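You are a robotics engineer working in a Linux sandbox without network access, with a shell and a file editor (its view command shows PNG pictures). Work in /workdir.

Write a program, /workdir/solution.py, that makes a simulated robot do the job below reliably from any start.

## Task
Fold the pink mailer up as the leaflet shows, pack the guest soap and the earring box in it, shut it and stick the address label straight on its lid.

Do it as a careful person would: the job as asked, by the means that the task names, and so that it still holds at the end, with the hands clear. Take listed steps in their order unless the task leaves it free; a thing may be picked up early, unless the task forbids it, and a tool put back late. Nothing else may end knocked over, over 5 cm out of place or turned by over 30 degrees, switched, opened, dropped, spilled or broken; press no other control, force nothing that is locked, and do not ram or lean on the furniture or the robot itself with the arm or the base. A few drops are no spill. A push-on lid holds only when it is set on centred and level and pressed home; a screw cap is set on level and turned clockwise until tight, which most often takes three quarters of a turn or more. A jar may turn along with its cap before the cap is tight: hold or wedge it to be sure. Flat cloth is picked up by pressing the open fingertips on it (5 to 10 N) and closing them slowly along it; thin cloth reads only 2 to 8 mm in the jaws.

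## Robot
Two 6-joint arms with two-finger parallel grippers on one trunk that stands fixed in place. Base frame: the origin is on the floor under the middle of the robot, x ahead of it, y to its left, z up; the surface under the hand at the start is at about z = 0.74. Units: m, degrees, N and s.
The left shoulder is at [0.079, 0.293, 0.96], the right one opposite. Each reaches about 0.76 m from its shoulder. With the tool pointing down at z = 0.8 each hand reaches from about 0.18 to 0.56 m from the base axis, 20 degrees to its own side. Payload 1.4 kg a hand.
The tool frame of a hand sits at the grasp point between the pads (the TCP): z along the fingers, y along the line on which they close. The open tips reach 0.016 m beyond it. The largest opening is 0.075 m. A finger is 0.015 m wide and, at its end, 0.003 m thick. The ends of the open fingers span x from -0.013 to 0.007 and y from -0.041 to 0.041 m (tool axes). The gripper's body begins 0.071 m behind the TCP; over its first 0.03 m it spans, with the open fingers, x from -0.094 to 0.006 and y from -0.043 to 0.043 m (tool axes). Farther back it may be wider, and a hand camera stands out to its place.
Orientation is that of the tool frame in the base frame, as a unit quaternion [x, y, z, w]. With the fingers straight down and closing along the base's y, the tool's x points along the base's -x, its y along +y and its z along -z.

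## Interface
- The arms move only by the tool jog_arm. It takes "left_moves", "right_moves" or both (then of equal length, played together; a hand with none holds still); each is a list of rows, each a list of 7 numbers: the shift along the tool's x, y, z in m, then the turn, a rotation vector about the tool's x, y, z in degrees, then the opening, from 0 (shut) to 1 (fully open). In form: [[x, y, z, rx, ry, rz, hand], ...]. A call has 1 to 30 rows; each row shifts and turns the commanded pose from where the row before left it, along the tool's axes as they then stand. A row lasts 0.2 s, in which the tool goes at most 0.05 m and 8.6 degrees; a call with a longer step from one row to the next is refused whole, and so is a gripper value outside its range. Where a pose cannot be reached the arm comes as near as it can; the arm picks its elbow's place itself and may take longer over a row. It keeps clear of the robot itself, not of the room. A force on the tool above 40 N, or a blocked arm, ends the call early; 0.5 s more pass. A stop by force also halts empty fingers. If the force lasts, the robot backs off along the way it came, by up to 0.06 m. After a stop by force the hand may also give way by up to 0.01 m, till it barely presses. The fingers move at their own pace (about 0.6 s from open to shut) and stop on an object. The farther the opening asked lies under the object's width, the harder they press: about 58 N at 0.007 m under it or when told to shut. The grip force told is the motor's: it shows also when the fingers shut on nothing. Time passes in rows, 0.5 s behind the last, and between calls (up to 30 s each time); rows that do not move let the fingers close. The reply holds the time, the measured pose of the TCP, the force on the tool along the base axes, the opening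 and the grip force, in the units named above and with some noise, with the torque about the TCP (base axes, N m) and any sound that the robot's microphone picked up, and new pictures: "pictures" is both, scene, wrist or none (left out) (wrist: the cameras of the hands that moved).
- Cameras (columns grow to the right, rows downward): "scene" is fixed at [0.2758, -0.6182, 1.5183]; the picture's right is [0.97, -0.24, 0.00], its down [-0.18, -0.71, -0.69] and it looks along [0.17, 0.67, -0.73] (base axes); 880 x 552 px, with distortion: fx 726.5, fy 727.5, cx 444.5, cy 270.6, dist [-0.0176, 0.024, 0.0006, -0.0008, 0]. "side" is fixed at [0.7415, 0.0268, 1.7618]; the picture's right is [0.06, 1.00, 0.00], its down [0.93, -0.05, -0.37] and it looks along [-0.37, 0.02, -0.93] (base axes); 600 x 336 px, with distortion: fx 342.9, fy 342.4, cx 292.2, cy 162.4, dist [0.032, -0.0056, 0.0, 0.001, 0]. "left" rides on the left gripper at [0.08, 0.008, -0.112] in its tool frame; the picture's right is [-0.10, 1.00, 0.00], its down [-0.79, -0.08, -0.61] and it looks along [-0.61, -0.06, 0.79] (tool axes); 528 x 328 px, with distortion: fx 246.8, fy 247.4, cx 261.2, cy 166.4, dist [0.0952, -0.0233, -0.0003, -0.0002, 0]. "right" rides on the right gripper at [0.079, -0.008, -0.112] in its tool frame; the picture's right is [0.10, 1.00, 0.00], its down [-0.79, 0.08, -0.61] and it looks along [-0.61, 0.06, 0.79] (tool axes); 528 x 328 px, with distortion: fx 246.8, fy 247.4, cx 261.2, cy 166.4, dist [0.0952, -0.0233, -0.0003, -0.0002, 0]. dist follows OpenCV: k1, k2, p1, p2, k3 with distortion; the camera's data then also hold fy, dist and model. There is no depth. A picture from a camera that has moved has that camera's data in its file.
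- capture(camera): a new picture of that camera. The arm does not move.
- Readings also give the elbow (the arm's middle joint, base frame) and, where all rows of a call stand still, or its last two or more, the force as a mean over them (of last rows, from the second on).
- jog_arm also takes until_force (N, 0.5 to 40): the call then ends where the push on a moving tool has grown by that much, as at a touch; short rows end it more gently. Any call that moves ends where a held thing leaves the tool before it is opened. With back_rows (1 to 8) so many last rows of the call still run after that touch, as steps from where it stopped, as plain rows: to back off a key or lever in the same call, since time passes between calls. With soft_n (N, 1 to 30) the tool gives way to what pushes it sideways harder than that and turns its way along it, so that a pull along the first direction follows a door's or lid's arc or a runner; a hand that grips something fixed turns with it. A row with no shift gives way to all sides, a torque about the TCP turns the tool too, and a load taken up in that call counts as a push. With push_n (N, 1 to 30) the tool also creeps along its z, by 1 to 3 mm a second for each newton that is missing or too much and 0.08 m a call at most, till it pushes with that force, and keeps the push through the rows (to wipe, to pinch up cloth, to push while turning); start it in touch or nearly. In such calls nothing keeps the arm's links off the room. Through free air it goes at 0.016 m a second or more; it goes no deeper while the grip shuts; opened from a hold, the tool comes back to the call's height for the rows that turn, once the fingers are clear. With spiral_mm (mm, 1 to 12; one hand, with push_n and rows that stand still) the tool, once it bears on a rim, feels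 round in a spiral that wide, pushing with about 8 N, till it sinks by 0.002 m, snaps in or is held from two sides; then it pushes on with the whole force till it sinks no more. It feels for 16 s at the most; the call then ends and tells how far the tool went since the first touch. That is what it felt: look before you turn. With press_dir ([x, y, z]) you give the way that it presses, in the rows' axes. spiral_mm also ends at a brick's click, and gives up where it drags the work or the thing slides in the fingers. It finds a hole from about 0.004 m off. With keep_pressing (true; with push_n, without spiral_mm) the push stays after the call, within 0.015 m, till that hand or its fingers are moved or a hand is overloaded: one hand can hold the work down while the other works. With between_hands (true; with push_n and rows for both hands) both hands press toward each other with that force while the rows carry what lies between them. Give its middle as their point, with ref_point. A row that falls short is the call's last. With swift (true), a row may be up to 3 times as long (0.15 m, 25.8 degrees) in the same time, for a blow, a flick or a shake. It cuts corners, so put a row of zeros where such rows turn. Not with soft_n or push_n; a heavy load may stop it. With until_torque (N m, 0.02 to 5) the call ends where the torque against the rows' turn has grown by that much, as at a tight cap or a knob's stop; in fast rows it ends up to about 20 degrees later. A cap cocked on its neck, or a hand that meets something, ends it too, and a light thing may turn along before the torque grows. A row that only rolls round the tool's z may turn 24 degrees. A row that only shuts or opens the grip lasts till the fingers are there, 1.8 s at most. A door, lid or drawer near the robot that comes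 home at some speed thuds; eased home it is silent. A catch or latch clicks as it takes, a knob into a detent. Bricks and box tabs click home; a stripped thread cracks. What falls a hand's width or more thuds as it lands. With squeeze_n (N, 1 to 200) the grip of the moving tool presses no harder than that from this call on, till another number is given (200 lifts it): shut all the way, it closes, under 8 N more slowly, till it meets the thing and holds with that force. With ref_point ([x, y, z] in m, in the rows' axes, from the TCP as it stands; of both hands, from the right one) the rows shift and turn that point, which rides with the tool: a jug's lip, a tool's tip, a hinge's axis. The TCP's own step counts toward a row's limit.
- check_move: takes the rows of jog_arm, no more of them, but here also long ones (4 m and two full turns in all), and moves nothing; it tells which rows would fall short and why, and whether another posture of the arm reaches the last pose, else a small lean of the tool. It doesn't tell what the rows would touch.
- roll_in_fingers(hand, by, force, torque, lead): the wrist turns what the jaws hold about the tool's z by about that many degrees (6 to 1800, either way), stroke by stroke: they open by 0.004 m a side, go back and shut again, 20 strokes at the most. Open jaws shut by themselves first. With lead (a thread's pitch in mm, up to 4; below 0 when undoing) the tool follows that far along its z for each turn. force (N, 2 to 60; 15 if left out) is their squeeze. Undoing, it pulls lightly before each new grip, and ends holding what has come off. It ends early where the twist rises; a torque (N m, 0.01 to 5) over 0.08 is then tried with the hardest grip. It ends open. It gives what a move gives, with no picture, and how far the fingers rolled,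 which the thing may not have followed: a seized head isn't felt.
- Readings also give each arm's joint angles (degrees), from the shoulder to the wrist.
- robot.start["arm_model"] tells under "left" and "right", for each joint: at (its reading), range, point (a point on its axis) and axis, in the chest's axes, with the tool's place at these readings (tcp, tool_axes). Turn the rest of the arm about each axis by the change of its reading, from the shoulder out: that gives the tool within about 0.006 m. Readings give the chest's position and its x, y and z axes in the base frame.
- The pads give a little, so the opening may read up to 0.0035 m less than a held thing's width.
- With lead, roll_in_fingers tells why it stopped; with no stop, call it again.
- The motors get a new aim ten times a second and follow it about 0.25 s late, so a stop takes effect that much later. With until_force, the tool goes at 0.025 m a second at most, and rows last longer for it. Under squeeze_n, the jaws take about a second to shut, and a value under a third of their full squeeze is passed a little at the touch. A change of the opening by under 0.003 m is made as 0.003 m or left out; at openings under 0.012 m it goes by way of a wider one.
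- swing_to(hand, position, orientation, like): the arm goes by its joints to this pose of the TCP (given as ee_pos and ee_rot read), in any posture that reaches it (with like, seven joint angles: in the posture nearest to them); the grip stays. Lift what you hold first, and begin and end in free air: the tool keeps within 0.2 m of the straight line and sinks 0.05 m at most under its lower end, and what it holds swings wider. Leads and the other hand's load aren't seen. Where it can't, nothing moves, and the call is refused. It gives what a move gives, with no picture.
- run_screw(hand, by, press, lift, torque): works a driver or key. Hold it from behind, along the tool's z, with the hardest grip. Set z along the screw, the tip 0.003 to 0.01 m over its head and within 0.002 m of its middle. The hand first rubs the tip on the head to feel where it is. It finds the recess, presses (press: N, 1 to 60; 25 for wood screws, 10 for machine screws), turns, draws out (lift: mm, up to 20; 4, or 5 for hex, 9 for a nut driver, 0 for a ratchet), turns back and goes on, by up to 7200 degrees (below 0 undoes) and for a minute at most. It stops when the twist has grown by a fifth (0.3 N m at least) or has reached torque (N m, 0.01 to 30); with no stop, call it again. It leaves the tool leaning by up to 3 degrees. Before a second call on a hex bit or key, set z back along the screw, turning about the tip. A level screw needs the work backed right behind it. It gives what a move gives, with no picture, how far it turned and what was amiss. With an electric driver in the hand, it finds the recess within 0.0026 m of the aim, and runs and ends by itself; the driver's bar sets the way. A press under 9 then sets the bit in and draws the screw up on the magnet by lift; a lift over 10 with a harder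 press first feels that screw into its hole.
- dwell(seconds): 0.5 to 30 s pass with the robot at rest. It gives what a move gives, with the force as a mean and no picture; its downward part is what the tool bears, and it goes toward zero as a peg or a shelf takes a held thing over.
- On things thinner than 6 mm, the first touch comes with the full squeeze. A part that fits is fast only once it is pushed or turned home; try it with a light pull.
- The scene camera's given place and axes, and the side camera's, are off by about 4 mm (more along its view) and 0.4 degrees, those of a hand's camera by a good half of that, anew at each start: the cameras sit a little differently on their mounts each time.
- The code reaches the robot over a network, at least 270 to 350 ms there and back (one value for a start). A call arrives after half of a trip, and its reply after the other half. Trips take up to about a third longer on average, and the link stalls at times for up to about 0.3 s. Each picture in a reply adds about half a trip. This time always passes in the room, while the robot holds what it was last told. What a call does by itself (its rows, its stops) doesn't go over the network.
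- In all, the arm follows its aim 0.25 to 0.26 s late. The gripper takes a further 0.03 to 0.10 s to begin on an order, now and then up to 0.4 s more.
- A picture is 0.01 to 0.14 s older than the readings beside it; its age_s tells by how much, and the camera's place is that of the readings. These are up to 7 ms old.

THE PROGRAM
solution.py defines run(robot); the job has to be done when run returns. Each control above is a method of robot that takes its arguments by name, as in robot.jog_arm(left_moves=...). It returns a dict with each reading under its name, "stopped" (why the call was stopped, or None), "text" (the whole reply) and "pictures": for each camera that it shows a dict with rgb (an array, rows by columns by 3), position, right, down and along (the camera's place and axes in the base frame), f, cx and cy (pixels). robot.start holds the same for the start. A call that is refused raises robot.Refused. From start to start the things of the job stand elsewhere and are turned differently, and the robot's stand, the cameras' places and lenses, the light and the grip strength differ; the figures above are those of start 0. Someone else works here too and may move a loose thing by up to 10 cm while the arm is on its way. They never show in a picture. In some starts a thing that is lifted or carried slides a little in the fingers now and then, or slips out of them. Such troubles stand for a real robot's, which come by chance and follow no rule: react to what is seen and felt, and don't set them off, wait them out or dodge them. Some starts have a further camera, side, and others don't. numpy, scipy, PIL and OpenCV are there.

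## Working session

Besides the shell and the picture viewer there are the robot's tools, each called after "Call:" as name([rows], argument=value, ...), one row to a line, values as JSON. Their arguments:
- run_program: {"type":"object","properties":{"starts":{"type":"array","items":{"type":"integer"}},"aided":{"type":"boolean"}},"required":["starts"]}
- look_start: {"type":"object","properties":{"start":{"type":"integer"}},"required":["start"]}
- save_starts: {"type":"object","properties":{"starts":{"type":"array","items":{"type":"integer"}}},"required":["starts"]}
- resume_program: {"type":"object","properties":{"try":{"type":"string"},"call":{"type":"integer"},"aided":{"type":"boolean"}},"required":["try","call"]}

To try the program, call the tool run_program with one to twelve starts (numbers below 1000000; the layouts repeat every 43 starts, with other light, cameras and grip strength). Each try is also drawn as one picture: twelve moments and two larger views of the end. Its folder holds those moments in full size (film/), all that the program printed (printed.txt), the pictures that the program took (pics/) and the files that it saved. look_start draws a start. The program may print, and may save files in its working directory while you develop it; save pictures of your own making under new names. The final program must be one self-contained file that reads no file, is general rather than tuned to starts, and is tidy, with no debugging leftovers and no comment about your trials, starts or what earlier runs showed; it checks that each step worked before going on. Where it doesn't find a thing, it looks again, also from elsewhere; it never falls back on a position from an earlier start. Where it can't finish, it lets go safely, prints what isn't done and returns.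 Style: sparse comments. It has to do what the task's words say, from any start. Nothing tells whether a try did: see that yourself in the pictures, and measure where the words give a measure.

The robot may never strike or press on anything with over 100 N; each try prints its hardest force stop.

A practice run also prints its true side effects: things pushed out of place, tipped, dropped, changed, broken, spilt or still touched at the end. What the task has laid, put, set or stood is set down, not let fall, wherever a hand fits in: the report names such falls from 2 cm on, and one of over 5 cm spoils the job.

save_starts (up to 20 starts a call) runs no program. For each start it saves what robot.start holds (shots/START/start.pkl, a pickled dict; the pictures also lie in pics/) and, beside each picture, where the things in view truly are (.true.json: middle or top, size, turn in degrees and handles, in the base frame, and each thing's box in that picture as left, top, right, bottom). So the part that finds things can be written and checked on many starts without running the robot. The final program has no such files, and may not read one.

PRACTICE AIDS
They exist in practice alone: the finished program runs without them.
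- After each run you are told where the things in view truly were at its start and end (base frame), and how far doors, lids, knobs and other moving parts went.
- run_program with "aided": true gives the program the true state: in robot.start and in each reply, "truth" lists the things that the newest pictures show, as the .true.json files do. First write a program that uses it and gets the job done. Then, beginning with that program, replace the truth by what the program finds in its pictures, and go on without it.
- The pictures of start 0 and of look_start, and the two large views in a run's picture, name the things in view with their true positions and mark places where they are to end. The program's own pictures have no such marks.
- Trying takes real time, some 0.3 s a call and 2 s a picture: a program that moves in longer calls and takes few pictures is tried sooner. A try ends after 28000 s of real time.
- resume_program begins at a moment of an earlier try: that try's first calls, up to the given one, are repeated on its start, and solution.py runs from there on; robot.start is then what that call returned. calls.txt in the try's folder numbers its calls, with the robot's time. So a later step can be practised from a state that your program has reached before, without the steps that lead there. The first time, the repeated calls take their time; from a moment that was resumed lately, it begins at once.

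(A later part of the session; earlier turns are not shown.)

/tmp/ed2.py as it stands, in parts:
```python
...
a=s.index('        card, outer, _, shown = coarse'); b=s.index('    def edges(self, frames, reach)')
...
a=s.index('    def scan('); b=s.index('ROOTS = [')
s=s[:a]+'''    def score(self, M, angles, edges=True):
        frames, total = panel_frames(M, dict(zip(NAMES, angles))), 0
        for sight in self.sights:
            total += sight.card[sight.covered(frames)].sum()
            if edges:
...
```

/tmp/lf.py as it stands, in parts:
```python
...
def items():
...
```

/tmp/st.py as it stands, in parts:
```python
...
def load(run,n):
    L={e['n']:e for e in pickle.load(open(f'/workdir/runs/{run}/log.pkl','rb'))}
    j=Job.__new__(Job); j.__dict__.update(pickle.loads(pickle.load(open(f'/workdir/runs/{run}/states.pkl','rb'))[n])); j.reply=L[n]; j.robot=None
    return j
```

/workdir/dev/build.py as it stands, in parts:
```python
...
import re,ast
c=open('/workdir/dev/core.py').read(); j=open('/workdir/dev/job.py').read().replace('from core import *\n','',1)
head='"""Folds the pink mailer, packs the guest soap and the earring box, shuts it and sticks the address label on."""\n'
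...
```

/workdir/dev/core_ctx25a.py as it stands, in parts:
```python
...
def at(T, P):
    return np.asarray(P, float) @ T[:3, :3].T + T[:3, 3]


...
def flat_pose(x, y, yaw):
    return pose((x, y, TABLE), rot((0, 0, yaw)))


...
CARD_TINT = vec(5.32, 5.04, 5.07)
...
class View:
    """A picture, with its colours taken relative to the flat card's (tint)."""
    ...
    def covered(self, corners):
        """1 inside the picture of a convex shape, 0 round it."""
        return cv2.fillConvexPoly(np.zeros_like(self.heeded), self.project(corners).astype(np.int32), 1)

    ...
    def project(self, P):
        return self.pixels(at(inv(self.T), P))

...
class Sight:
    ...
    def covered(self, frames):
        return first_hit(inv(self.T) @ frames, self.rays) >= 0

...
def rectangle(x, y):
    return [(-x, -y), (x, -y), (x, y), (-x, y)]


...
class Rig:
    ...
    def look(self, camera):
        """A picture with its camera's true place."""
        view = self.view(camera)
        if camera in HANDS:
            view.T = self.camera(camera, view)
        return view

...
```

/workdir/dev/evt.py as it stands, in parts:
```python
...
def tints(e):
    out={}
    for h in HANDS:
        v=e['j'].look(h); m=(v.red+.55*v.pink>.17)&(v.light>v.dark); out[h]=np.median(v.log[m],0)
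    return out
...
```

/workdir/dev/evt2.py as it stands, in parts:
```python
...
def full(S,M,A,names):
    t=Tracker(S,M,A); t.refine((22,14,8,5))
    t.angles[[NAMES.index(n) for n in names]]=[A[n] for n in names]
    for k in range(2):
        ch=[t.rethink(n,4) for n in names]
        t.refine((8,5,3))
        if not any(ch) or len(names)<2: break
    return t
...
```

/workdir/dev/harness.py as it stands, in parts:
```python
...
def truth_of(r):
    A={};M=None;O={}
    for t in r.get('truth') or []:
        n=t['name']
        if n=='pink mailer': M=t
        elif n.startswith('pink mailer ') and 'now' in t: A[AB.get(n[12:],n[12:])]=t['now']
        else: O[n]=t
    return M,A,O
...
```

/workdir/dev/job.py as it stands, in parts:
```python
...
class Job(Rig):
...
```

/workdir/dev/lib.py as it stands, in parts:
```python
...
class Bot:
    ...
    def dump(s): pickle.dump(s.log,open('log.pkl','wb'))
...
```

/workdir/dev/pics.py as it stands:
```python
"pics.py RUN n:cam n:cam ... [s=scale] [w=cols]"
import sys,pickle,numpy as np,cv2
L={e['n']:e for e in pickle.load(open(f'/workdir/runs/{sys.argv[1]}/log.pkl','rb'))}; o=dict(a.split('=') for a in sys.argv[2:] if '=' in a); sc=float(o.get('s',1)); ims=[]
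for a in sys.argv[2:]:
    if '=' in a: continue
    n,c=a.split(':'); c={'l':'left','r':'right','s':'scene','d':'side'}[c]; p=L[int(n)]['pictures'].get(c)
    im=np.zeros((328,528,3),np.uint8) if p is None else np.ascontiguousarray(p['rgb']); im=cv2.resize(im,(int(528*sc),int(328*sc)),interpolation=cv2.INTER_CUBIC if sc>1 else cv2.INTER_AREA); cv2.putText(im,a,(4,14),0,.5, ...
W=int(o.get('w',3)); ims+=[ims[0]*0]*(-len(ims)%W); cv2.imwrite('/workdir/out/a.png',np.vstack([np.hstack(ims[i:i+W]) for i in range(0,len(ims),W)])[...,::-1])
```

```bash
cd /workdir; sed -n '/def on_table/,/def spot/p' dev/job.py | head -5; sed -n 880,1180p dev/job.py
```

```text
        self.angles.update(lid=89, tuck=92)
        self.pressed = True
        self.run(*(pin.to(rows=2).by(15 * Z, step=5).by(40 * Z, step=20) for pin in pins))

    def lid_angle(self):
        return self.angles["lid"] + self.angles["back"] - 90

    def tucked(self):
        return self.lid_angle() > (56 if self.angles["tuck"] > 88 else 70)

    def close_lid(self):
        self.pressed = False
        if self.tucked():
            self.press_lid()
        elif self.lid_angle() > 22:
            self.open_lid("left")
        else:
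            self.keep_box()
            self.shut_lid("left")

    def grips(self, name, leans, skews=(0,)):
        """Frames on a thing (the jaws close along X) and leans with which the left hand reaches it."""
        width, length, _ = SIZES[name]
        others = [P[:3, 3] for other, P in self.things.items() if other != name]
        for skew, lean in itertools.product(skews, leans):
            frames = [self.things[name] @ pose(R=rot(Z * (turn + skew))) for turn in range(0, 360, 90 if width == length else 180)]
            crowding = lambda F: sum(max(0, 50 - np.linalg.norm(at(F, (x, 4, 0)) - p)) for p in others for x in (-42, 42))
            for F in sorted(frames, key=lambda F: abs(wrap(yaw_of(F) + 120)) + 8 * crowding(F)):
                if self.reaches("left", *(placed(F, (0, 4, z), upright(Y, lean)) for z in (6, 60)), room=10):
                    yield F, lean

    def take(self, name, leans, skews=(0,)):
        """Picks a thing up a little. Returns the stroke and the hand's lean."""
        score, near = 0, False
        for _ in range(4):
            F, lean = next(self.grips(name, leans, skews), (None, None))
            if F is None:
                raise Unreachable(f"the {name} is out of reach")
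            stroke = Stroke(self, "left", upright(Y, lean), gap=OPEN, frame=F).arrive((0, 4, 42), 42 if score > 0.5 else 100)
            self.run(stroke.wait(1), pictures="wrist", squeeze_n=200)
            before = self.things[name]
            score, P = self.spot(name, [self.look("left")], before[:2, 3], 110) if lean < 35 else (0, None)
            if near and score <= 0.5:
                break
            self.things[name] = turned_like(P if score > 0.5 else self.seek(name, [], before), before, name)
            near = np.linalg.norm((inv(before) @ self.things[name])[:2, 3]) < 9
            if near and score > 0.5:
                break
        else:
            raise Trouble(f"the {name} does not stay put")
        stroke.frame = self.things[name] @ inv(before) @ F
        self.run(stroke.to((0, 4, 30)).to((0, 4, 6)).wait(1))
        stroke.gap = 0
        self.run(stroke.wait(6), squeeze_n=13)
        self.grip_height = np.clip(stroke.reached()[2], 6, 13)
        self.bear(name, stroke.by(Z * 30).wait(1))
        return stroke, lean

    def holds(self, name):
        return self.gap["left"] < 10 and abs(self.width("left") - SIZES[name][0] - 2) < 8

    def bear(self, name, stroke, **options):
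        self.run(stroke, load=name, **options)
        if not self.holds(name):
            raise Trouble(f"the {name} is not in the fingers")

    def put(self, name, stroke, height):
        low = vec(0, 4, height + self.grip_height)
        self.bear(name, stroke.to(low + 10 * Z, step=14).to(low, force=-2 * Z, step=5).wait(1))
        self.things[name] = stroke.M
        self.run(stroke.rebase().to(rows=1).to(gap=self.width("left") + 10, rows=1).wait(3))

    def berth(self, P, way):
        """How far a thing's middle stays from the flat blank on its way."""
        shapes = [np.array(panel[3], np.float32) for panel in PANELS.values()]
        points = [tuple(at(inv(M), P[:3, 3])[:2]) for M in way]
        return -max(cv2.pointPolygonTest(shape, p, True) for shape in shapes for p in points)

    def parking(self, name, way):
        """A free place from which a thing can be taken for packing, as clear of the blank as may be."""
        others = [P[:3, 3] for other, P in self.things.items() if other != name]
        spots = [flat_pose(x, y, 0) for y in (330, 365, 400, 435, 470) for x in (390, 440, 490, 540)]
        crowding = lambda P: sum(max(0, 105 - np.linalg.norm(P[:3, 3] - p)) for p in others)
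        return min(spots, key=lambda P: max(0, 68 - self.berth(P, way)) + crowding(P) ** 2 / 8)

    def park(self, name, spot):
        stroke, lean = self.take(name, (10, 20, 0, 30, -12, 40, -24, 50), (0, 15, -15, 30, -30))
        for F in (spot @ pose(R=rot(Z * yaw)) for yaw in (-110, -90, -135, -70, -160, -45)):
            if self.reaches("left", *(placed(F, (0, 4, z), upright(Y, a)) for z in (6, 60) for a in (lean, PACK_LEAN)), room=10):
                break
        else:
            F = stroke.M
        stroke = Stroke(self, "left", stroke.R, frame=F).arrive((0, 4, 36), 36)
        self.put(name, stroke, 0)
        self.run(stroke.by(Z * 45, step=23), squeeze_n=200)

    def pack(self, name):
        if self.inside(name):
            return self.shift_back(name)
        self.run(self.away("right"))
        if not any(self.grips(name, [PACK_LEAN])):
            self.park(name, self.parking(name, [self.M]))
        taken, _ = self.take(name, [PACK_LEAN])
        try:
            self.lay_in(name, taken.R)
        except Trouble:
            if self.holds(name):
                self.put(name, taken.arrive((0, 4, 36), 85), 0)
            raise

    def lay_in(self, name, R):
        place = pose(PACKING[name])
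        stroke = Stroke(self, "left", R, frame=self.M @ place).arrive((-195 - place[0, 3], 0, 38), 36)
        self.bear(name, stroke.by(Z * 44, step=22), pictures="wrist")
        self.locate()
        stroke.frame = self.M @ place
        self.bear(name, stroke.to((0, -10, 82), step=35).to((0, 4, 76)).wait(1))
        stroke.frame = stroke.frame @ pose(np.clip(stroke.p - stroke.reached(), -4, 4) * (1, 1, 0))
        self.put(name, stroke, CARD)
        self.run(stroke.to((0, -6, 80), step=20).by(vec(0, -45, 25), step=26), squeeze_n=200)

    def inside(self, name):
        """Where a thing lies in the mailer, or None."""
        views = [self.look(hand) for hand in HANDS]
        for view in views:
            view.shown = view.shown * view.covered(at(self.M, [(x, y, LID) for x, y in rectangle(82, 48)]))
        score, P = find_block(views, name, SIZES[name], CARD, self.M[:2, 3], 90)
        place = (inv(self.M) @ P)[:2, 3]
        if score > 0.35 and (abs(place) < (70, 36)).all():
            self.things[name] = turned_like(P, self.M, name)
            return tuple(place)

    def packed(self, name):
        """Whether a thing is in the mailer and leaves room for the tuck flap behind the front wall."""
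        place = self.inside(name)
        return bool(place) and place[1] - SIZES[name][1] / 2 > -43

    def shift_back(self, name):
        P = self.things[name]
        stroke = Stroke(self, "left", upright(Y, PACK_LEAN), gap=SIZES[name][0] + 14, frame=P).arrive((0, -6, 85), 110)
        self.run(stroke.to((0, 4, 60)).to((0, 4, CARD + 7)).wait(1), self.away("right"))
        stroke.gap = 0
        self.run(stroke.wait(4), squeeze_n=13)
        stroke.by(8 * Z).frame = self.M @ pose(((inv(self.M) @ P)[0, 3], PACKING[name][1], 0))
        self.put(name, stroke, CARD)
        self.run(stroke.to((0, -6, 80), step=20).by(vec(0, -45, 25), step=26), squeeze_n=200)

    def intrusions(self, P):
        """How deep points lie in the feeder, and in the leaflet."""
        F, L = at(inv(self.feeder), P), at(inv(self.leaflet), P)
        return np.minimum(60 - abs(F[..., 0]), 68 - abs(F[..., 1] - 41)), np.minimum(200 - abs(L[..., 0]), L[..., 1])

    def intrusion(self, P):
        return np.maximum(*self.intrusions(P))

    def place_for(self, zone, least, turn):
        """The place within both arms' reach, near the middle, at which the zone stays clear."""
        places = [flat_pose(x, y, turn - 90) for x in range(int(max(least, min(self.edge + 85, 420))), 441, 5) for y in range(-40, 131, 10) if x + 0.8 * y < 505]
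        remote = lambda x, y: np.hypot(x - 402, y - 10) / 7 + 0.6 * max(0, 388 - x)
        crowding = lambda M: np.maximum(np.max(self.intrusions(at(M, zone)), 1) + (22, 12), 0).sum()
        return min(places, key=lambda M: remote(*M[:2, 3]) + crowding(M))

    def way_to(self, goal, cell=20, notch=7.5):
        """Poses of the flat blank from here to the goal, on which it brushes against as little as possible."""
        steps = np.arange(-8, 10), np.arange(-17, 15), np.arange(0, 360, notch)
        x, y, yaw = goal[0, 3] + cell * steps[0], goal[1, 3] + cell * steps[1], yaw_of(goal) + steps[2]
        turned, pads = (np.array([points @ rot(Z * a).T for a in yaw]) for points in (OUTLINE[::5, 0], PADS))
        toll = np.full((len(x), len(y), len(yaw)), 1e6)
        for i, j in itertools.product(range(1, len(x) - 1), range(1, len(y) - 1)):
            P = turned + (x[i], y[j], TABLE)
            depth = np.maximum(self.intrusion(P), 80 - P[..., 0]).max(1)
            remote = max(0, np.hypot(x[i] - 60, abs(y[j]) + 212) - 575) + max(0, min(goal[0, 3], self.M[0, 3]) - 20 - x[i])
            remote += 2 * max(0, min(self.edge + 115, goal[0, 3]) - x[i])
            tips = pads + (x[i], y[j], TABLE)
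            spread = sum(np.where(room > 8, s * tips[..., 1], -300).max(1) for s, room in zip((1, -1), self.treads(tips)))
            toll[i, j] = np.maximum(depth + 20, 0) ** 2 / 300 + remote / 15 + np.clip(230 - spread, 0, 120) / 30
        length = np.linalg.norm(np.indices((3, 3, 3)) - 1, axis=0)
        cost = np.full(toll.shape, 1e9)
        cost[8, 17, 0] = 0
        for _ in range(60):
            cost = np.minimum(cost, grey_erosion(cost, structure=-length, mode="wrap") + toll)
        node = (np.clip(abs(x - self.M[0, 3]).argmin(), 1, len(x) - 2), np.clip(abs(y - self.M[1, 3]).argmin(), 1, len(y) - 2),
                int(np.round((yaw_of(self.M) - yaw_of(goal)) / notch)))
        track = [node]
        while cost[node[0], node[1], node[2] % len(yaw)] > 0:
            near = cost[node[0] - 1:node[0] + 2, node[1] - 1:node[1] + 2].take(node[2] + np.arange(-1, 2), 2, mode="wrap") + length
            near[1, 1, 1] = np.inf
            node = tuple(np.add(node, np.unravel_index(near.argmin(), near.shape)) - 1)
            track.append(node)
        track = np.array([(x[i], y[j], yaw_of(goal) + k * notch) for i, j, k in track])
        track[0] = *self.M[:2, 3], track[0, 2] + wrap(yaw_of(self.M) - track[0, 2])
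        for _ in range(3):
            track[1:-1] = (track[:-2] + track[1:-1] + track[2:]) / 3
        return [flat_pose(*node) for node in track]

    def slide(self, way, pads, presses, lean, tilt=0):
        """Two fingertips press on the mailer at the pads and take it through the places in way."""
        start, strokes, stances = self.M, [], []
        for hand, p, press in zip(HANDS, pads, presses):
            ease = self.plumb if press[2] else self.eased
            first, *rest = start[:3, :3].T @ self.slide_axes(hand, [at(M, p) for M in (start, *way)], lean, tilt, ease)
            stances.append(rest)
            strokes.append(Stroke(self, hand, first, frame=start).arrive(p - 14 * unit(press), 90 + p[2] / 2))
            strokes[-1].to(p + 1.5 * unit(press), force=0.7 * press, step=6).wait(1)
        self.run(*strokes)
        for first in range(0, len(way), 2):
            part = way[first:first + 2]
            for stroke, press in zip(strokes, presses):
                if press[2]:
                    stroke.touched(CARD)
            for k, T in enumerate(inv(start) @ np.array(part), first):
                for stroke, p, press, axes in zip(strokes, pads, presses, stances):
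                    lead = (1.5 - 0.3 * press[2]) * unit((at(T, p) - stroke.p) * (1, 1, 0) + 1e-6)
                    stroke.to(at(T, p), axes[k], force=lead + T[:3, :3] @ press, step=15)
                for stroke in strokes:
                    stroke.add(stroke.path[-1:] * (max(len(other.path) for other in strokes) - len(stroke.path)))
            self.M = part[-1]
            if not first % 4 and first + 2 < len(way):
                self.run(*(stroke.wait(1) for stroke in strokes))
                continue
            self.watch(*(stroke.wait(1) for stroke in strokes))
            if self.lost or self.astray(part[-1], 30, 12):
                break
        for stroke, press in zip(strokes, presses):
            stroke.stay()
            stroke.to(force=press * Z, rows=2).to(rows=2).by(-14 * unit(T[:3, :3] @ press), step=14)
        self.run(*strokes)

    def slide_axes(self, hand, tips, lean, tilt, ease):
        """Tool axes for each of the tips, which keep the hand's camera and body off the feeder and the leaflet."""
        def crowding(axes):
            cameras, bodies = (np.array(tips) + axes @ (part - TIP) for part in (vec(88, 0, -124), vec(-75, 0, -90)))
            leaflet = at(inv(self.leaflet), bodies)[:, 1].max() - 12
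            return max(-42, leaflet, np.minimum(self.intrusion(cameras), TABLE + FEEDER - cameras[:, 2]).max())

        inward, choices = SIDE[hand] * Y, []
        for share in (0, 1, 3):
            R = facing(leaning((inward, lean), (X, tilt)), inward + share * X)
            choices.append(np.array([ease(hand, placed(np.eye(4), tip + Z * 20, R))[:3, :3] for tip in tips]))
            if crowding(choices[-1]) == -42 or tilt:
                break
        return min(choices, key=crowding)

    def treads(self, tips, slack=0):
        """For each hand, by how much fingertips at these places lie within its reach on the table."""
        spans = [np.linalg.norm((tips - self.arms[hand].points[0])[..., :2], axis=-1) for hand in HANDS]
        near = tips[..., 0] - max(self.edge + 22, 270 - slack)
        return [np.minimum(near, np.minimum(590 - span, span - 295) + slack) for span in spans]

    def leg(self, way, slack):
        """The pads on which the hands can follow the way farthest, and the places that they get to."""
        way = list(itertools.takewhile(lambda M: abs(yaw_of(inv(self.M) @ M)) < 65, way))
        tips = np.array([at(M, PADS) for M in (self.M, *way)])
        left, right = self.treads(tips, slack)
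        across, apart = tips[:, :, None, 1] - tips[:, None, :, 1], np.linalg.norm(PADS[:, None] - PADS, axis=2)
        fits = (left[:, :, None] > 0) & (right[:, None] > 0) & (across > 165 - slack / 2) & (apart > 250 - 2 * slack)
        counts = np.maximum(np.cumprod(fits, 0).sum(0) - 1, 0)
        merit = counts * np.interp(apart, (200, 290), (0.6, 1)) + (across[0] + apart) / 800 * (counts > 0)
        best = np.unravel_index(merit.argmax(), merit.shape)
        return PADS[list(best)], way[:counts[best]]

    def bring_blank(self):
        way = self.way_to(self.work)[1:] or [self.work]
        for name, P in self.things.items():
            spot = self.parking(name, way)
            if self.berth(P, way) < min(62, self.berth(spot, way) - 12):
                self.park(name, spot)
                self.clear()
        for slack in (0, 10, 20, 30):
            pads, part = self.leg(way, slack)
            if len(part) >= min(len(way), 2 if slack < 20 else 1):
                return self.slide(part, pads, [-10 * Z] * 2, 12)
        raise Unreachable("the blank is out of reach")

    def bring_box(self, goal):
        """Slides the folded mailer between two fingertips, which keep to the front while its lid stands."""
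        turn, shift = np.clip(wrap(yaw_of(goal) - yaw_of(self.M)), -60, 60), goal[:3, 3] - self.M[:3, 3]
        count = int(max(abs(turn) / 5, np.linalg.norm(shift) / 12, 2))
        way = [pose(self.M[:3, 3] + s * shift, rot(Z * s * turn) @ self.M[:3, :3]) for s in np.arange(1, count + 1) / count]
        front = 0 if self.tucked() else 15
        self.slide(way, [vec(s * 98, -front, 48) for s in (-1, 1)], [4 * X, -4 * X], 20, front)

    def survey(self):
        """Looks over the table for its edge, the leaflet, the things and the label."""
        views = []
        for x, lean in ((295, 0), (380, 27)):
            paths = {h: self.cross(h, self.eased(h, placed(flat_pose(x, -s * 280, -90), (0, 0, 240), upright(Y, lean))), TABLE + 140)
                     for h, s in SIDE.items()}
            self.play(paths, dict.fromkeys(HANDS, 0), rest=1, pictures="both")
            views += [self.look(h) for h in HANDS]
        grid = table_grid((760, 0), 330, 6, 0)
        seen = sum(evidence(view, "paper", grid) * (evidence(view, "card", grid) < 0) for view in views)
        _, M = match(np.clip(seen, -1, 1) * (grid[..., 0] > 540), grid, [rectangle(200, 40)], range(-105, -74, 3), 30)
        self.leaflet = M @ pose(-40 * Y)
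        views += [self.look("scene"), View(self.robot.start["pictures"]["scene"], self.tints.get("scene", CARD_TINT))]
        self.edge = table_edge(views) + 12
        self.things = {name: self.seek(name, views) for name in PACKING}
        self.feeder = self.seek("label", views)

    def spot(self, name, views, centre, half):
        """The score and pose of a thing on the table or of the label on its feeder."""
```

```bash
cd /workdir; python3 dev/show.py 066_start276 5-50 | sed -E 's/ [A-Z][A-Za-z]*=-?[0-9]+//g' | cut -c1-220 | head -50
```

```text
== 066_start276

5 18s survey:1168 l[-295 -105 239] F[0 1 -2] w0 r[265 -30 239] F[1 -1 -2] w0 M(-8,-1,2) 
6 20s survey:1168 l[-302 -24 240] F[0 2 1] w0 r[250 50 238] F[-1 3 2] w0 M(-8,-1,2)  | find soap 0.64 [ 42 287 -23]
7 22s seek:1204 l[-303 -23 239] F[-1 3 1] w0 M(-8,-1,2) 
8 24s seek:1205 l[-226 -93 200] F[0 -4 -2] w0 M(-8,-1,2)  | find soap 0.62 [271  40 -18]
9 26s seek:1204 l[-226 -93 200] F[-1 -3 -1] w0 M(-8,-1,2) 
10 28s seek:1205 l[-355 -10 200] F[1 -3 -1] w0 M(-8,-1,2)  | find soap 0.83 [ 1  0 -1] | find box 0.74 [-31  -6   1] | find label 0.84 [-25   9   0]
11 31s retreat:300 M(-8,-1,2)  | seeF 0.97 0.0s [1 0 0]
## prepare 31s [361.3 -24.5] -98 237.0 [ 726.1 -123.9]
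12 35s take:919 l[-246 211 45] F[0 -7 1] w75 M(-8,-1,2)  | find soap 0.63 [ -1 -12   0]
13 37s take:919 l[-247 225 42] F[1 9 -1] w75 M(-8,-1,2)  | find soap 0.27 [ 5 16 16]
14 39s seek:1204 l[-246 224 123] F[1 1 -2] w75 M(-8,-1,2) 
15 41s seek:1205 l[-241 172 200] F[-1 -5 -2] w0 M(-8,-1,2)  | find soap 0.57 [  -3 -108   -9]
16 42s seek:1204 l[-241 171 200] F[1 -1 -1] w0 M(-8,-1,2) 
17 44s seek:1205 l[-359 -12 198] F[0 0 -2] w0 M(-8,-1,2)  | find soap 0.85 [-1 -3  0]
18 48s take:919 l[-248 217 46] F[0 0 2] w75 M(-8,-1,2)  | find soap 0.57 [ -3 -12   0]
19 50s take:919 l[-246 225 41] F[0 9 -1] w75 M(-8,-1,2)  | find soap 0.36 [-2  8 16]
20 52s seek:1204 l[-246 226 126] F[-1 -6 -1] w75 M(-8,-1,2) 
21 54s seek:1205 l[-238 170 194] F[-1 0 -2] w0 M(-8,-1,2)  | find soap 0.25 [-8 -7  3]
22 55s seek:1204 l[-238 170 194] F[1 0 -2] w0 M(-8,-1,2) 
23 57s seek:1205 l[-357 -9 199] F[-1 2 -3] w0 M(-8,-1,2)  | find soap 0.84 [-1 -1 -1]
TROUBLE the guest soap does not stay put ['bring_blank:1146', 'park:966', 'take:929']
24 60s retreat:300 M(-8,-1,2)  | seeF 0.96 0.0s [1 0 0]
25 64s take:919 l[-248 214 45] F[1 -6 0] w75 M(-8,-1,2)  | find soap 0.59 [ -2 -12   1]
26 66s take:919 l[-248 226 42] F[1 8 -1] w75 M(-8,-1,2)  | find soap 0.63 [  20 -133  -65]
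27 70s take:919 l[-292 335 46] F[2 -10 1] w75 M(-8,-1,2) 
28 71s seek:1204 l[-294 337 127] F[0 1 -2] w75 M(-8,-1,2) 
29 74s seek:1205 l[-269 167 198] F[0 4 1] w0 M(-8,-1,2)  | find soap 0.53 [  -8 -100    1]
30 75s seek:1204 l[-269 167 198] F[-1 4 0] w0 M(-8,-1,2) 
31 77s seek:1205 l[-358 -8 200] F[-1 5 2] w0 M(-8,-1,2)  | find soap 0.85 [0 0 0]
32 80s take:919 l[-246 213 45] F[-1 -8 1] w75 M(-8,-1,2)  | find soap 0.60 [  33 -121   -9]
TROUBLE the guest soap does not stay put ['bring_blank:1146', 'park:966', 'take:929']
33 86s retreat:300 M(-8,-1,2)  | seeF 0.95 0.0s [1 0 0]
34 89s take:919 l[-298 -51 45] F[0 1 2] w75 M(-9,-1,2)  | find box 0.78 [ 0  1 -1]
35 91s take:919 l[-268 -51 44] F[0 -1 1] w75 M(-9,-1,2)  | find box 0.83 [0 1 1]
36 93s take:931 l[-267 -50 9] F[-1 0 2] w75 M(-9,-1,2) 
37 97s take:933 l[-267 -50 9] F[0 1 3] w49 M(-9,-1,2) box(-270,-59,9,-11,t0) 
38 99s bear:942 l[-268 -49 36] F[0 1 -3] w49 M(-9,-1,2) box(-269,-57,36,-11,t0) 
39 102s bear:942 l[-356 -12 11] F[-1 0 2] w49 M(-9,-1,2) box(-359,-21,10,-12,t0) 
40 104s put:950 l[-356 -16 11] F[-1 4 -1] w59 M(-9,-1,2) box(-359,-22,9,-12,t0) 
41 106s park:974 l[-357 -13 55] F[0 -1 -2] w59 M(-9,-1,2) 
42 110s retreat:300 M(-9,-1,2)  | seeF 0.94 0.0s [1 0 0]
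43 114s slide:1084 l[-192 -30 5] F[0 -3 15] w0 r[191 17 3] F[2 -4 10] w0 M(-9,-1,2) 
44 116s watch:250 l[-188 -28 5] F[5 -3 13] w0 r[191 24 2] F[4 -7 11] w0 M(2,-8,0)  | see 0.90 0.0s [-2  1 -1]
45 119s slide:1106 l[-195 -31 18] F[1 4 -2] w0 r[183 36 13] F[-2 4 -2] w0 M(-7,-2,2) 
46 122s retreat:300 M(-7,-2,2)  | seeF 0.95 0.0s [0 0 0]
## arrange 122s [393.  -1.] -92 [400.  10.]
47 126s watch:250 l[-47 75 5] F[-2 -4 26] w0 r[203 -31 164] F[-1 3 0] w0 M(-9,-1,2)  | see 0.87 0.0s [-1  0 -1]
48 130s catch:336 r[107 76 0] F[2 -6 7] w75 M(-8,-1,2) 
```

```bash
cd /workdir; grep -n "## arrange" runs/066_start266/log.txt; python3 dev/show.py 066_start266 9-150 | sed -E 's/ [A-Z][A-Za-z]*=-?[0-9]+//g; s/ w0//g' | grep -v "retreat\|look" | cut -c1-150 | head -100
```

```text
203:## arrange 395s [346.7 -36.7] -94 [345. -40.]
== 066_start266

## prepare 27s [327.7 -43.9] 111 182.0 [ 642.5 -102.3]
10 31s take:919 l[178 -169 45] F[1 4 1] w75 M(-7,-17,0)  | find soap 0.77 [-1 -3  4]
11 33s take:931 l[178 -165 9] F[2 0 2] w75 M(-7,-17,0) 
12 37s take:933 l[178 -165 7] F[0 0 3] w45 M(-7,-17,0) soap(185,-168,9,-9,t0) 
13 39s bear:942 l[179 -165 33] F[-1 0 -2] w45 M(-7,-17,0) soap(185,-167,34,-9,t0) 
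14 42s bear:942 l[322 -194 8] F[0 0 3] w45 M(-7,-17,0) soap(324,-189,9,48,t1) 
15 45s put:950 l[322 -194 8] F[0 0 0] w55 M(-7,-17,0) soap(324,-189,9,48,t0) 
16 46s park:974 l[322 -195 51] F[-1 0 -2] w55 M(-7,-17,0) 
18 54s slide:1084 l[49 -76 4] F[5 3 9] r[-188 27 3] F[1 3 10] M(-8,-17,0) 
19 57s slide:1098 l[43 -78 3] F[-4 1 11] r[-196 9 3] F[2 5 3] M(-8,-7,-11) 
20 59s watch:250 l[36 -77 3] F[-6 -2 12] r[-198 2 3] F[3 5 2] M(-0,-1,-24) 
21 63s locate:235 l[36 -77 3] F[-6 -3 11] r[-198 2 3] F[3 4 1] M(-0,-1,-24)  | see 0.93 0.2s [0 3 1]
24 66s slide:1106 l[55 -73 14] F[-3 -2 -2] r[-189 -96 14] F[0 0 -3] M(-9,-18,-0) 
26 74s slide:1084 l[48 -77 3] F[-1 0 11] r[-189 26 3] F[2 4 9] M(-9,-16,1) 
27 76s slide:1098 l[42 -77 3] F[-5 -1 11] r[-197 8 3] F[-1 -1 4] M(-6,-7,-13) 
28 78s watch:250 l[37 -77 3] F[-5 -2 12] r[-198 2 1] F[-1 0 4] M(4,-0,-26) 
29 83s locate:235 l[37 -77 3] F[-4 -2 11] r[-198 2 1] F[-2 -3 3] M(4,-0,-26)  | see 0.97 0.2s [0 2 1]
32 86s slide:1106 l[54 -73 14] F[1 0 -2] r[-193 -102 14] F[0 0 -2] M(-11,-17,-1) 
34 94s slide:1084 l[49 -76 4] F[1 0 10] r[-188 26 3] F[1 2 8] M(-11,-14,0) 
35 96s slide:1098 l[46 -75 3] F[-5 -3 10] r[-197 11 3] F[2 7 6] M(-2,-4,-14) 
36 98s watch:250 l[40 -77 4] F[-7 -3 12] r[-198 3 0] F[6 5 2] M(9,2,-29) 
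37 103s locate:235 l[40 -77 4] F[-5 -3 11] r[-198 2 1] F[4 4 2] M(9,2,-29)  | see 1.07 0.3s [0 3 1]
40 106s slide:1106 l[53 -72 14] F[-1 0 -2] r[-194 -112 13] F[-1 -1 -2] M(-13,-15,-1) 
42 114s slide:1084 l[50 -77 4] F[4 1 10] r[-187 24 3] F[1 4 8] M(-13,-13,0) 
43 117s slide:1098 l[52 -77 4] F[-4 0 13] r[-197 10 3] F[4 6 4] M(-2,-4,-11) 
44 119s watch:250 l[42 -80 3] F[-6 -3 12] r[-198 2 1] F[5 6 2] M(5,1,-23) 
45 123s locate:235 l[43 -80 3] F[-5 -2 12] r[-199 2 0] F[4 4 2] M(5,1,-23)  | see 1.03 0.3s [0 2 0]
48 127s slide:1106 l[54 -76 16] F[-1 0 -3] r[-200 -95 13] F[0 0 -3] M(-12,-14,-0) 
50 135s slide:1084 l[51 -77 3] F[2 1 12] r[-188 24 2] F[1 4 7] M(-13,-13,1) 
51 137s slide:1098 l[44 -80 4] F[-5 -2 11] r[-196 11 3] F[4 6 6] M(-12,-8,-11) 
52 139s watch:250 l[44 -78 4] F[-6 -1 11] r[-199 1 0] F[5 4 2] M(-5,1,-20) 
53 143s locate:235 l[44 -78 4] F[-6 -2 10] r[-199 1 0] F[4 4 3] M(-5,1,-20)  | see 0.86 0.3s [0 2 0]
56 147s slide:1106 l[58 -70 17] F[-4 0 -3] r[-196 -79 14] F[0 0 -3] M(-16,-12,-0) 
58 155s slide:1084 l[52 -78 4] F[2 1 13] r[-188 22 2] F[1 0 9] M(-15,-10,1) 
59 157s slide:1098 l[48 -79 4] F[-5 -2 11] r[-196 12 2] F[6 7 6] M(-10,-2,-10) 
60 159s watch:250 l[47 -79 4] F[-5 -2 10] r[-198 11 2] F[6 6 6] M(-8,1,-15)  | see 0.83 0.0s [0 1 1]
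61 161s slide:1106 l[55 -75 16] F[0 0 -3] r[-204 -45 13] F[-1 0 -3] M(-16,-9,-0) 
63 170s slide:1084 l[52 -77 4] F[-1 0 10] r[-188 22 2] F[-2 -2 9] M(-15,-7,1) 
64 172s watch:250 l[48 -79 4] F[-5 -2 10] r[-198 10 2] F[5 6 6] M(-11,-0,-10)  | see 0.91 0.0s [1 2 1]
65 174s slide:1106 l[53 -78 17] F[-1 0 -2] r[-203 -29 14] F[-3 -2 -2] M(-17,-9,-1) 
67 182s slide:1084 l[-46 -77 4] F[0 0 10] r[-99 162 3] F[4 1 18] M(-16,-7,0) 
68 185s slide:1098 l[-48 -78 4] F[1 1 7] r[-124 150 3] F[4 2 2] M(-10,-7,-12) 
69 187s watch:250 l[-50 -73 4] F[-5 4 8] r[-125 151 1] F[5 2 1] M(-1,-13,-25) 
70 191s locate:235 l[-50 -73 4] F[-5 4 10] r[-126 151 1] F[5 2 1] M(-1,-13,-25)  | see 0.86 0.2s [3 2 1]
73 194s slide:1106 l[-39 -83 16] F[-1 1 -4] r[-201 85 15] F[0 0 -2] M(-20,-7,-0) 
75 202s slide:1084 l[-47 -77 4] F[1 0 8] r[-100 161 4] F[2 0 8] M(-16,-4,1) 
76 204s slide:1098 l[-49 -75 4] F[-4 5 9] r[-125 154 4] F[4 1 1] M(-3,-10,-15) 
77 206s watch:250 l[-51 -73 4] F[-5 4 10] r[-126 153 4] F[7 1 0] M(5,-21,-30) 
78 211s locate:235 l[-51 -73 4] F[-4 4 10] r[-126 153 4] F[3 0 0] M(5,-21,-30)  | see 0.95 0.3s [3 2 1]
81 214s slide:1106 l[-44 -80 16] F[-3 0 -3] r[-219 80 17] F[-6 -2 -1] M(-20,-6,-1) 
83 222s slide:1084 l[-46 -78 4] F[1 -2 9] r[-102 161 4] F[0 0 8] M(-17,-2,0) 
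84 224s slide:1098 l[-48 -76 3] F[0 -1 9] r[-125 153 5] F[4 1 2] M(-3,-11,-14) 
85 226s watch:250 l[-53 -72 3] F[-5 4 12] r[-128 154 5] F[5 1 1] M(3,-18,-28) 
86 230s locate:235 l[-53 -72 3] F[-5 3 11] r[-128 154 5] F[3 0 1] M(3,-18,-28)  | see 0.84 0.2s [3 2 1]
89 234s slide:1106 l[-49 -79 16] F[-4 2 -2] r[-216 86 16] F[0 0 -2] M(-19,-5,-1) 
TROUBLE bring blank failed: it did not take ['arrange:1266', 'until:1227']
## FAILED arrange
92 243s slide:1084 l[-47 -78 4] F[4 -3 9] r[-102 160 4] F[0 0 8] M(-17,-1,0) 
93 245s slide:1098 l[-50 -73 4] F[0 -2 8] r[-126 153 4] F[5 0 2] M(-4,-8,-11) 
94 247s watch:250 l[-52 -73 4] F[-5 4 9] r[-127 154 4] F[6 0 2] M(6,-18,-25) 
95 252s locate:235 l[-51 -73 4] F[-5 4 9] r[-127 154 4] F[5 1 1] M(6,-18,-25)  | see 0.94 0.2s [2 3 1]
98 255s slide:1106 l[-49 -80 17] F[-1 -1 -3] r[-213 94 16] F[-3 -1 -1] M(-20,-5,-0) 
100 263s slide:1084 l[-46 -79 4] F[-3 2 11] r[-104 161 4] F[1 1 6] M(-17,-1,1) 
101 265s slide:1098 l[-49 -80 3] F[-5 2 11] r[-128 155 5] F[6 0 2] M(-4,-12,-15) 
102 267s watch:250 l[-53 -75 3] F[-5 3 12] r[-127 153 4] F[7 0 2] M(5,-19,-29) 
103 271s locate:235 l[-53 -75 3] F[-6 2 12] r[-127 153 4] F[5 0 2] M(5,-19,-29)  | see 0.94 0.3s [3 2 1]
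106 274s slide:1106 l[-46 -82 16] F[-2 0 -3] r[-219 82 16] F[-3 -1 -2] M(-21,-3,-1) 
108 282s slide:1084 l[-46 -80 4] F[2 -1 7] r[-102 160 4] F[4 2 5] M(-17,-0,0) 
109 285s slide:1098 l[-51 -73 4] F[-6 2 8] r[-128 156 4] F[5 1 1] M(-2,-10,-15) 
110 287s watch:250 l[-52 -71 4] F[-4 3 10] r[-128 154 3] F[7 0 2] M(8,-20,-29) 
111 291s locate:235 l[-52 -71 4] F[-4 2 10] r[-128 154 3] F[5 0 0] M(9,-20,-29)  | see 0.84 0.3s [3 2 1]
114 294s slide:1106 l[-52 -77 17] F[-2 1 -2] r[-223 87 16] F[-1 1 -2] M(-21,-3,-1) 
116 302s slide:1084 l[-46 -79 4] F[4 -3 12] r[-103 160 3] F[1 0 7] M(-17,-0,-0) 
117 305s slide:1098 l[-45 -77 3] F[0 -2 12] r[-129 157 3] F[6 1 1] M(-3,-7,-11) 
118 307s watch:250 l[-53 -73 4] F[-6 4 12] r[-128 156 1] F[6 0 1] M(4,-12,-25) 
119 311s locate:235 l[-53 -73 4] F[-5 3 12] r[-128 156 1] F[5 1 2] M(4,-12,-25)  | see 0.88 0.3s [3 2 1]
122 314s slide:1106 l[-49 -81 15] F[-2 1 -2] r[-211 95 14] F[-2 -1 -3] M(-21,-2,-1) 
124 322s slide:1084 l[-107 -75 4] F[-2 1 9] r[-49 180 3] F[4 1 17] M(-16,1,-0) 
125 325s slide:1098 l[-109 -75 3] F[1 4 11] r[-60 179 3] F[5 -1 8] M(-12,1,-6) 
126 327s watch:250 l[-112 -69 3] F[-2 6 11] r[-72 182 3] F[7 -1 5] M(-11,4,-11)  | see 0.77 0.0s [ 3 -4  1]
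127 329s slide:1098 l[-111 -71 3] F[-3 5 12] r[-74 183 3] F[7 -1 4] M(-8,3,-16) 
128 331s watch:250 l[-111 -70 4] F[-2 6 11] r[-77 182 1] F[7 -3 1] M(-1,-3,-23) 
129 336s locate:235 l[-111 -70 4] F[-3 5 10] r[-77 182 1] F[6 -3 3] M(-1,-3,-23)  | see 0.94 0.2s [ 3 -1  1]
132 339s slide:1106 l[-96 -93 16] F[-1 1 -3] r[-158 155 13] F[-5 2 -2] M(-17,12,-1) 
134 347s slide:1084 l[-190 -24 4] F[0 2 10] r[45 230 3] F[4 -3 8] M(-13,11,-0) 
135 350s slide:1098 l[-191 -22 3] F[0 5 10] r[28 242 3] F[7 -3 3] M(-13,14,-5) 
136 352s watch:250 l[-192 -26 1] F[1 5 8] r[23 246 3] F[5 -5 2] M(-11,11,-13)  | see 0.91 0.0s [-1 -1  1]
137 355s slide:1098 l[-188 -10 1] F[-1 7 6] r[31 244 2] F[0 6 8] M(-11,0,-24) 
138 357s watch:250 l[-186 -11 1] F[1 7 8] r[39 235 2] F[6 -7 7] M(-17,-5,-27) 
139 361s locate:235 l[-186 -11 1] F[1 6 7] r[38 236 2] F[4 -6 8] M(-17,-4,-27)  | see 0.84 0.2s [ 1 -1  1]
142 364s slide:1106 l[-159 -65 13] F[-1 1 -3] r[-67 259 14] F[-1 2 -3] M(-8,17,-1) 
144 373s slide:1084 l[-190 -28 3] F[1 1 15] r[104 160 2] F[-1 1 11] M(-7,17,-0) 
145 375s slide:1098 l[-191 -16 3] F[-1 6 11] r[95 171 3] F[4 -5 6] M(-6,22,-5) 
146 377s watch:250 l[-192 -18 4] F[-2 6 10] r[96 180 3] F[4 -7 3] M(-4,9,-11)  | see 0.87 0.0s [-1 -1  1]
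147 379s slide:1106 l[-186 -39 15] F[0 0 -4] r[67 204 15] F[-4 7 -2] M(-2,20,-0) 
149 387s slide:1084 l[-192 -28 3] F[-1 -4 13] r[103 159 2] F[1 1 8] M(-1,18,0) 
150 389s watch:250 l[-194 -20 3] F[-1 6 12] r[99 171 2] F[4 -7 7] M(-1,20,-4)  | see 0.86 0.0s [-2 -1  1]
```

```bash
cd /workdir; python3 dev/pics.py 066_start276 12:l 13:l 15:l 17:l 26:l 32:l 6:l 8:l 21:l s=0.9; grep -n "^def evidence" -A22 dev/core.py; grep -n "^def match(" -A22 dev/core.py;  grep -n "^def climb" -A16 dev/core.py
```

```text
672:def evidence(view, kind, grid, height=0):
673-    """Per cell of the grid, whether a block of that kind and height stands there."""
674-    marks = view.marks(kind)
675-    return np.min([np.nan_to_num(view.from_above(marks, grid + z * Z)) for z in {0, height}], 0)
676-
677-
678-def match(seen, grid, shapes, yaws, border=20):
679-    """The best score and pose of the shapes on a map of evidence."""
680-    cell = grid[0, 1, 0] - grid[0, 0, 0]
681-    half = int((max(np.linalg.norm(shape, axis=1).max() for shape in shapes) + border) / cell) + 1
682-    padded = np.pad(seen, half).astype(np.float32)
683-    best = (-np.inf,)
684-    for yaw in yaws:
685-        mask = np.zeros((2 * half + 1,) * 2, np.uint8)
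686-        R = rot((0, 0, yaw))[:2, :2]
687-        for shape in shapes:
688-            cv2.fillPoly(mask, [np.round(16 * (np.array(shape) @ R.T / cell + half)).astype(np.int32)], 1, shift=4)
689-        ring = cv2.dilate(mask, np.ones((int(2 * border / cell) | 1,) * 2, np.uint8))
690-        score = cv2.matchTemplate(padded, 2.0 * mask.astype(np.float32) - ring, cv2.TM_CCORR) / ring.sum()
691-        j, i = np.unravel_index(score.argmax(), score.shape)
692-        if score[j, i] > best[0]:
693-            best = (score[j, i], flat_pose(*grid[j, i, :2], yaw))
694-    return best
678:def match(seen, grid, shapes, yaws, border=20):
679-    """The best score and pose of the shapes on a map of evidence."""
680-    cell = grid[0, 1, 0] - grid[0, 0, 0]
681-    half = int((max(np.linalg.norm(shape, axis=1).max() for shape in shapes) + border) / cell) + 1
682-    padded = np.pad(seen, half).astype(np.float32)
683-    best = (-np.inf,)
684-    for yaw in yaws:
685-        mask = np.zeros((2 * half + 1,) * 2, np.uint8)
686-        R = rot((0, 0, yaw))[:2, :2]
687-        for shape in shapes:
688-            cv2.fillPoly(mask, [np.round(16 * (np.array(shape) @ R.T / cell + half)).astype(np.int32)], 1, shift=4)
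689-        ring = cv2.dilate(mask, np.ones((int(2 * border / cell) | 1,) * 2, np.uint8))
690-        score = cv2.matchTemplate(padded, 2.0 * mask.astype(np.float32) - ring, cv2.TM_CCORR) / ring.sum()
691-        j, i = np.unravel_index(score.argmax(), score.shape)
692-        if score[j, i] > best[0]:
693-            best = (score[j, i], flat_pose(*grid[j, i, :2], yaw))
694-    return best
695-
696-
697-def find_block(views, kind, size, base, centre, half, yaws=range(0, 180, 10)):
698-    """The score and pose of a block of that kind and size, standing at height base within half of centre."""
699-    grid, shape = table_grid(centre, half + 50, 4, base), rectangle(size[0] / 2, size[1] / 2)
700-    seen = np.array([evidence(view, kind, grid, size[2]) for view in views])
104:def climb(score, P, steps, turn):
105-    """Shifts and turns a pose on the table, in ever smaller steps, while its score rises."""
106-    for step in steps:
107-        moves = [np.eye(4)] + [nudge(sign * step * e) for e in np.diag(vec(1, 1, 0, 0, 0, turn))[[0, 1, 5]] for sign in (1, -1)]
108-        for _ in range(6):
109-            best = np.argmax([score(P @ move) for move in moves])
110-            P = P @ moves[best]
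111-            if not best:
112-                break
113-    return P
114-
115-
116-def carried(T):
117-    """Turns a small shift and turn in T's frame into the same motion in T's parent frame."""
118-    R = T[:3, :3]
119-    A = np.zeros((6, 6))
120-    A[:3, :3] = A[3:, 3:] = R
```

View /workdir/out/a.png

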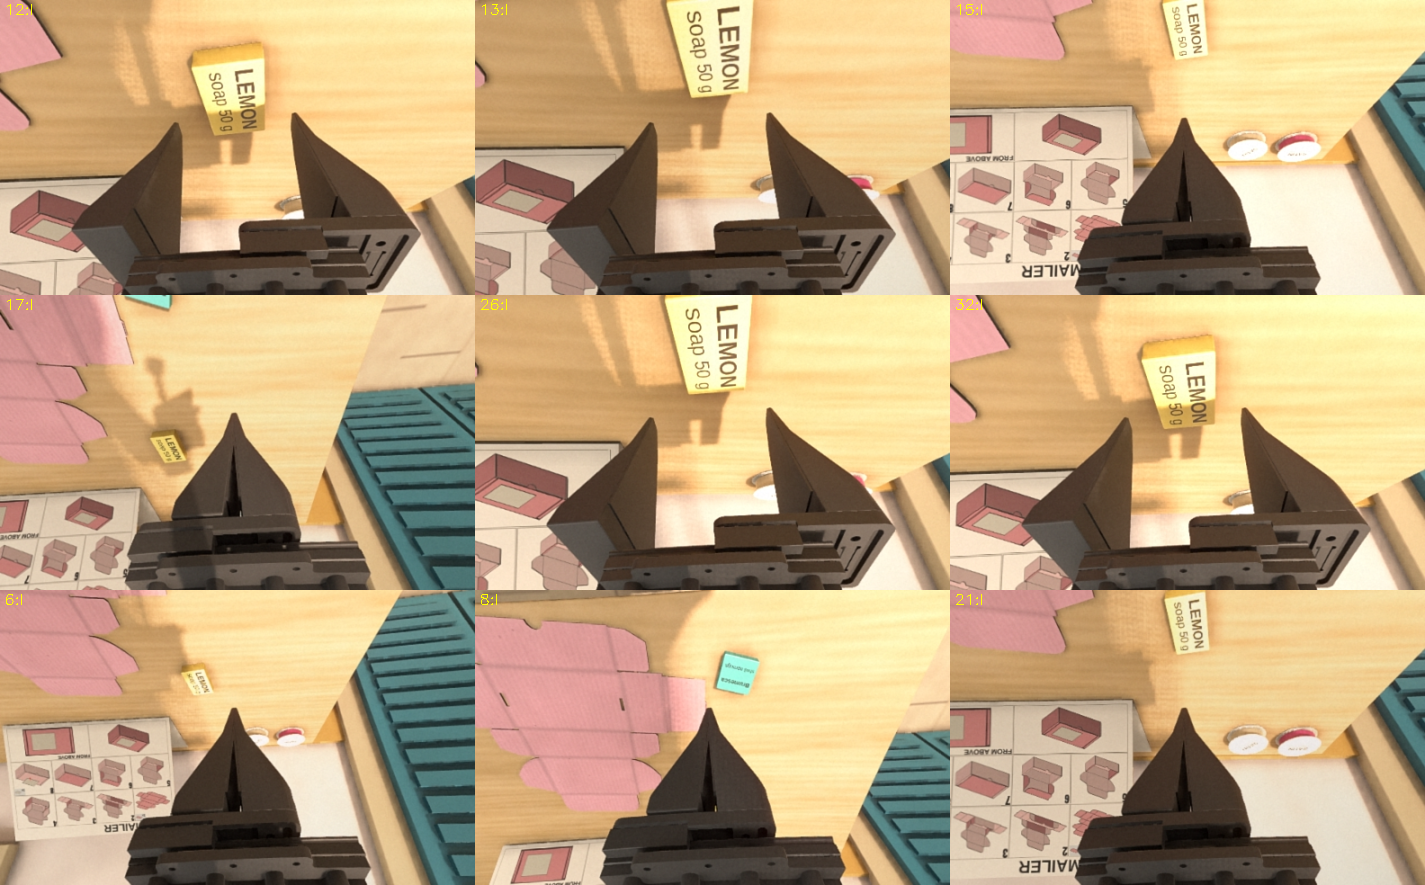

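```bash
cd /workdir; cat > /tmp/soapset.py <<'E'
import sys,pickle,glob; sys.path.insert(0,'/workdir/dev')
from first import *
D=[]
for d in sorted(sum((glob.glob(f'/workdir/runs/{a}*') for a in sys.argv[1:]),[])):
    try: L=pickle.load(open(f'{d}/log.pkl','rb')); S=pickle.load(open(f'{d}/states.pkl','rb'))
    except: continue
    O=dict(truth_of(L[0])[2])
    for e in L:
        O.update(truth_of(e)[2])
        if e['tag'].split(':')[0] in('take','seek','survey') and 'left' in e['pictures'] and e['n'] in S and e['left_width'] not in () and (e['left_width']>0.07 or e['left_width']<0.003):
            j=Job.__new__(Job); j.__dict__.update(pickle.loads(S[e['n']])); j.reply=e
            if 'bias' not in j.__dict__ or 'guest soap' not in O: continue
            t=O['guest soap']; P=j.bias@flat_pose(1000*t['centre'][0],1000*t['centre'][1],t['yaw']+90)
            v=j.look('left')
            pic={k:x for k,x in e['pictures']['left'].items()}
            D.append(dict(run=d[-12:],n=e['n'],tag=e['tag'],pic=pic,T=v.T,tint=j.tints.get('left',CARD_TINT),P=P))
pickle.dump(D,open('/tmp/soap.pkl','wb')); print(len(D))
E
python3 /tmp/soapset.py 059 06; cat > /tmp/soapv.py <<'E'
import sys,pickle; sys.path.insert(0,'/workdir/dev')
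from first import *
D=pickle.load(open('/tmp/soap.pkl','rb')); A=[];B=[]
for d in D:
    v=View(d['pic'],d['tint']); v.T=d['T']; P=d['P']
    top=v.covered(at(P,[(x,y,18) for x,y in rectangle(17,29)]))>0
    big=lambda m:cv2.fillConvexPoly(np.zeros((328,528),np.uint8),cv2.convexHull(v.project(at(P,[(x,y,z) for x,y in rectangle(22+m,35+m) for z in(0,18)])).astype(np.int32)),1)>0
    if top.sum()<100 or top.sum()>30000: continue
    ring=big(60)&~big(12); rgb=cv2.GaussianBlur(v.rgb,(0,0),.7)
    for m,O in((top,A),(ring,B)):
        m=m&(rgb[...,0]>235); X_=np.c_[rgb[m],v.red[m],v.pink[m],v.magenta[m]]
        O.append(X_[np.random.permutation(len(X_))[:400]])
A=np.concatenate(A);B=np.concatenate(B); print(len(A),len(B))
im=np.full((600,1200,3),255,np.uint8)
for O,c in((B,(255,0,0)),(A,(0,0,255))):
    for r in O[np.random.permutation(len(O))[:9000]]:
        if r[0]>249: cv2.circle(im,(int((r[1]-156)*6),int(-r[4]*700)),1,c,-1)
        cv2.circle(im,(600+int((r[5]+.6)*700),int(-r[4]*700)),1,c if r[0]>249 else (0,160,0) if O is B else (0,200,255),-1)
for g in range(160,256,10): cv2.putText(im,str(g),((g-156)*6-10,595),0,.35,(0,0,0))
for p in range(1,9): cv2.putText(im,f'-.{p}',(0,p*70),0,.4,(0,0,0)); cv2.putText(im,f'{p/10-.6:.1f}',(600+p*70-10,595),0,.4,(0,0,0))
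cv2.imwrite('/workdir/out/a.png',im)
E
python3 /tmp/soapv.py
```

```text
409
36358 20731
```

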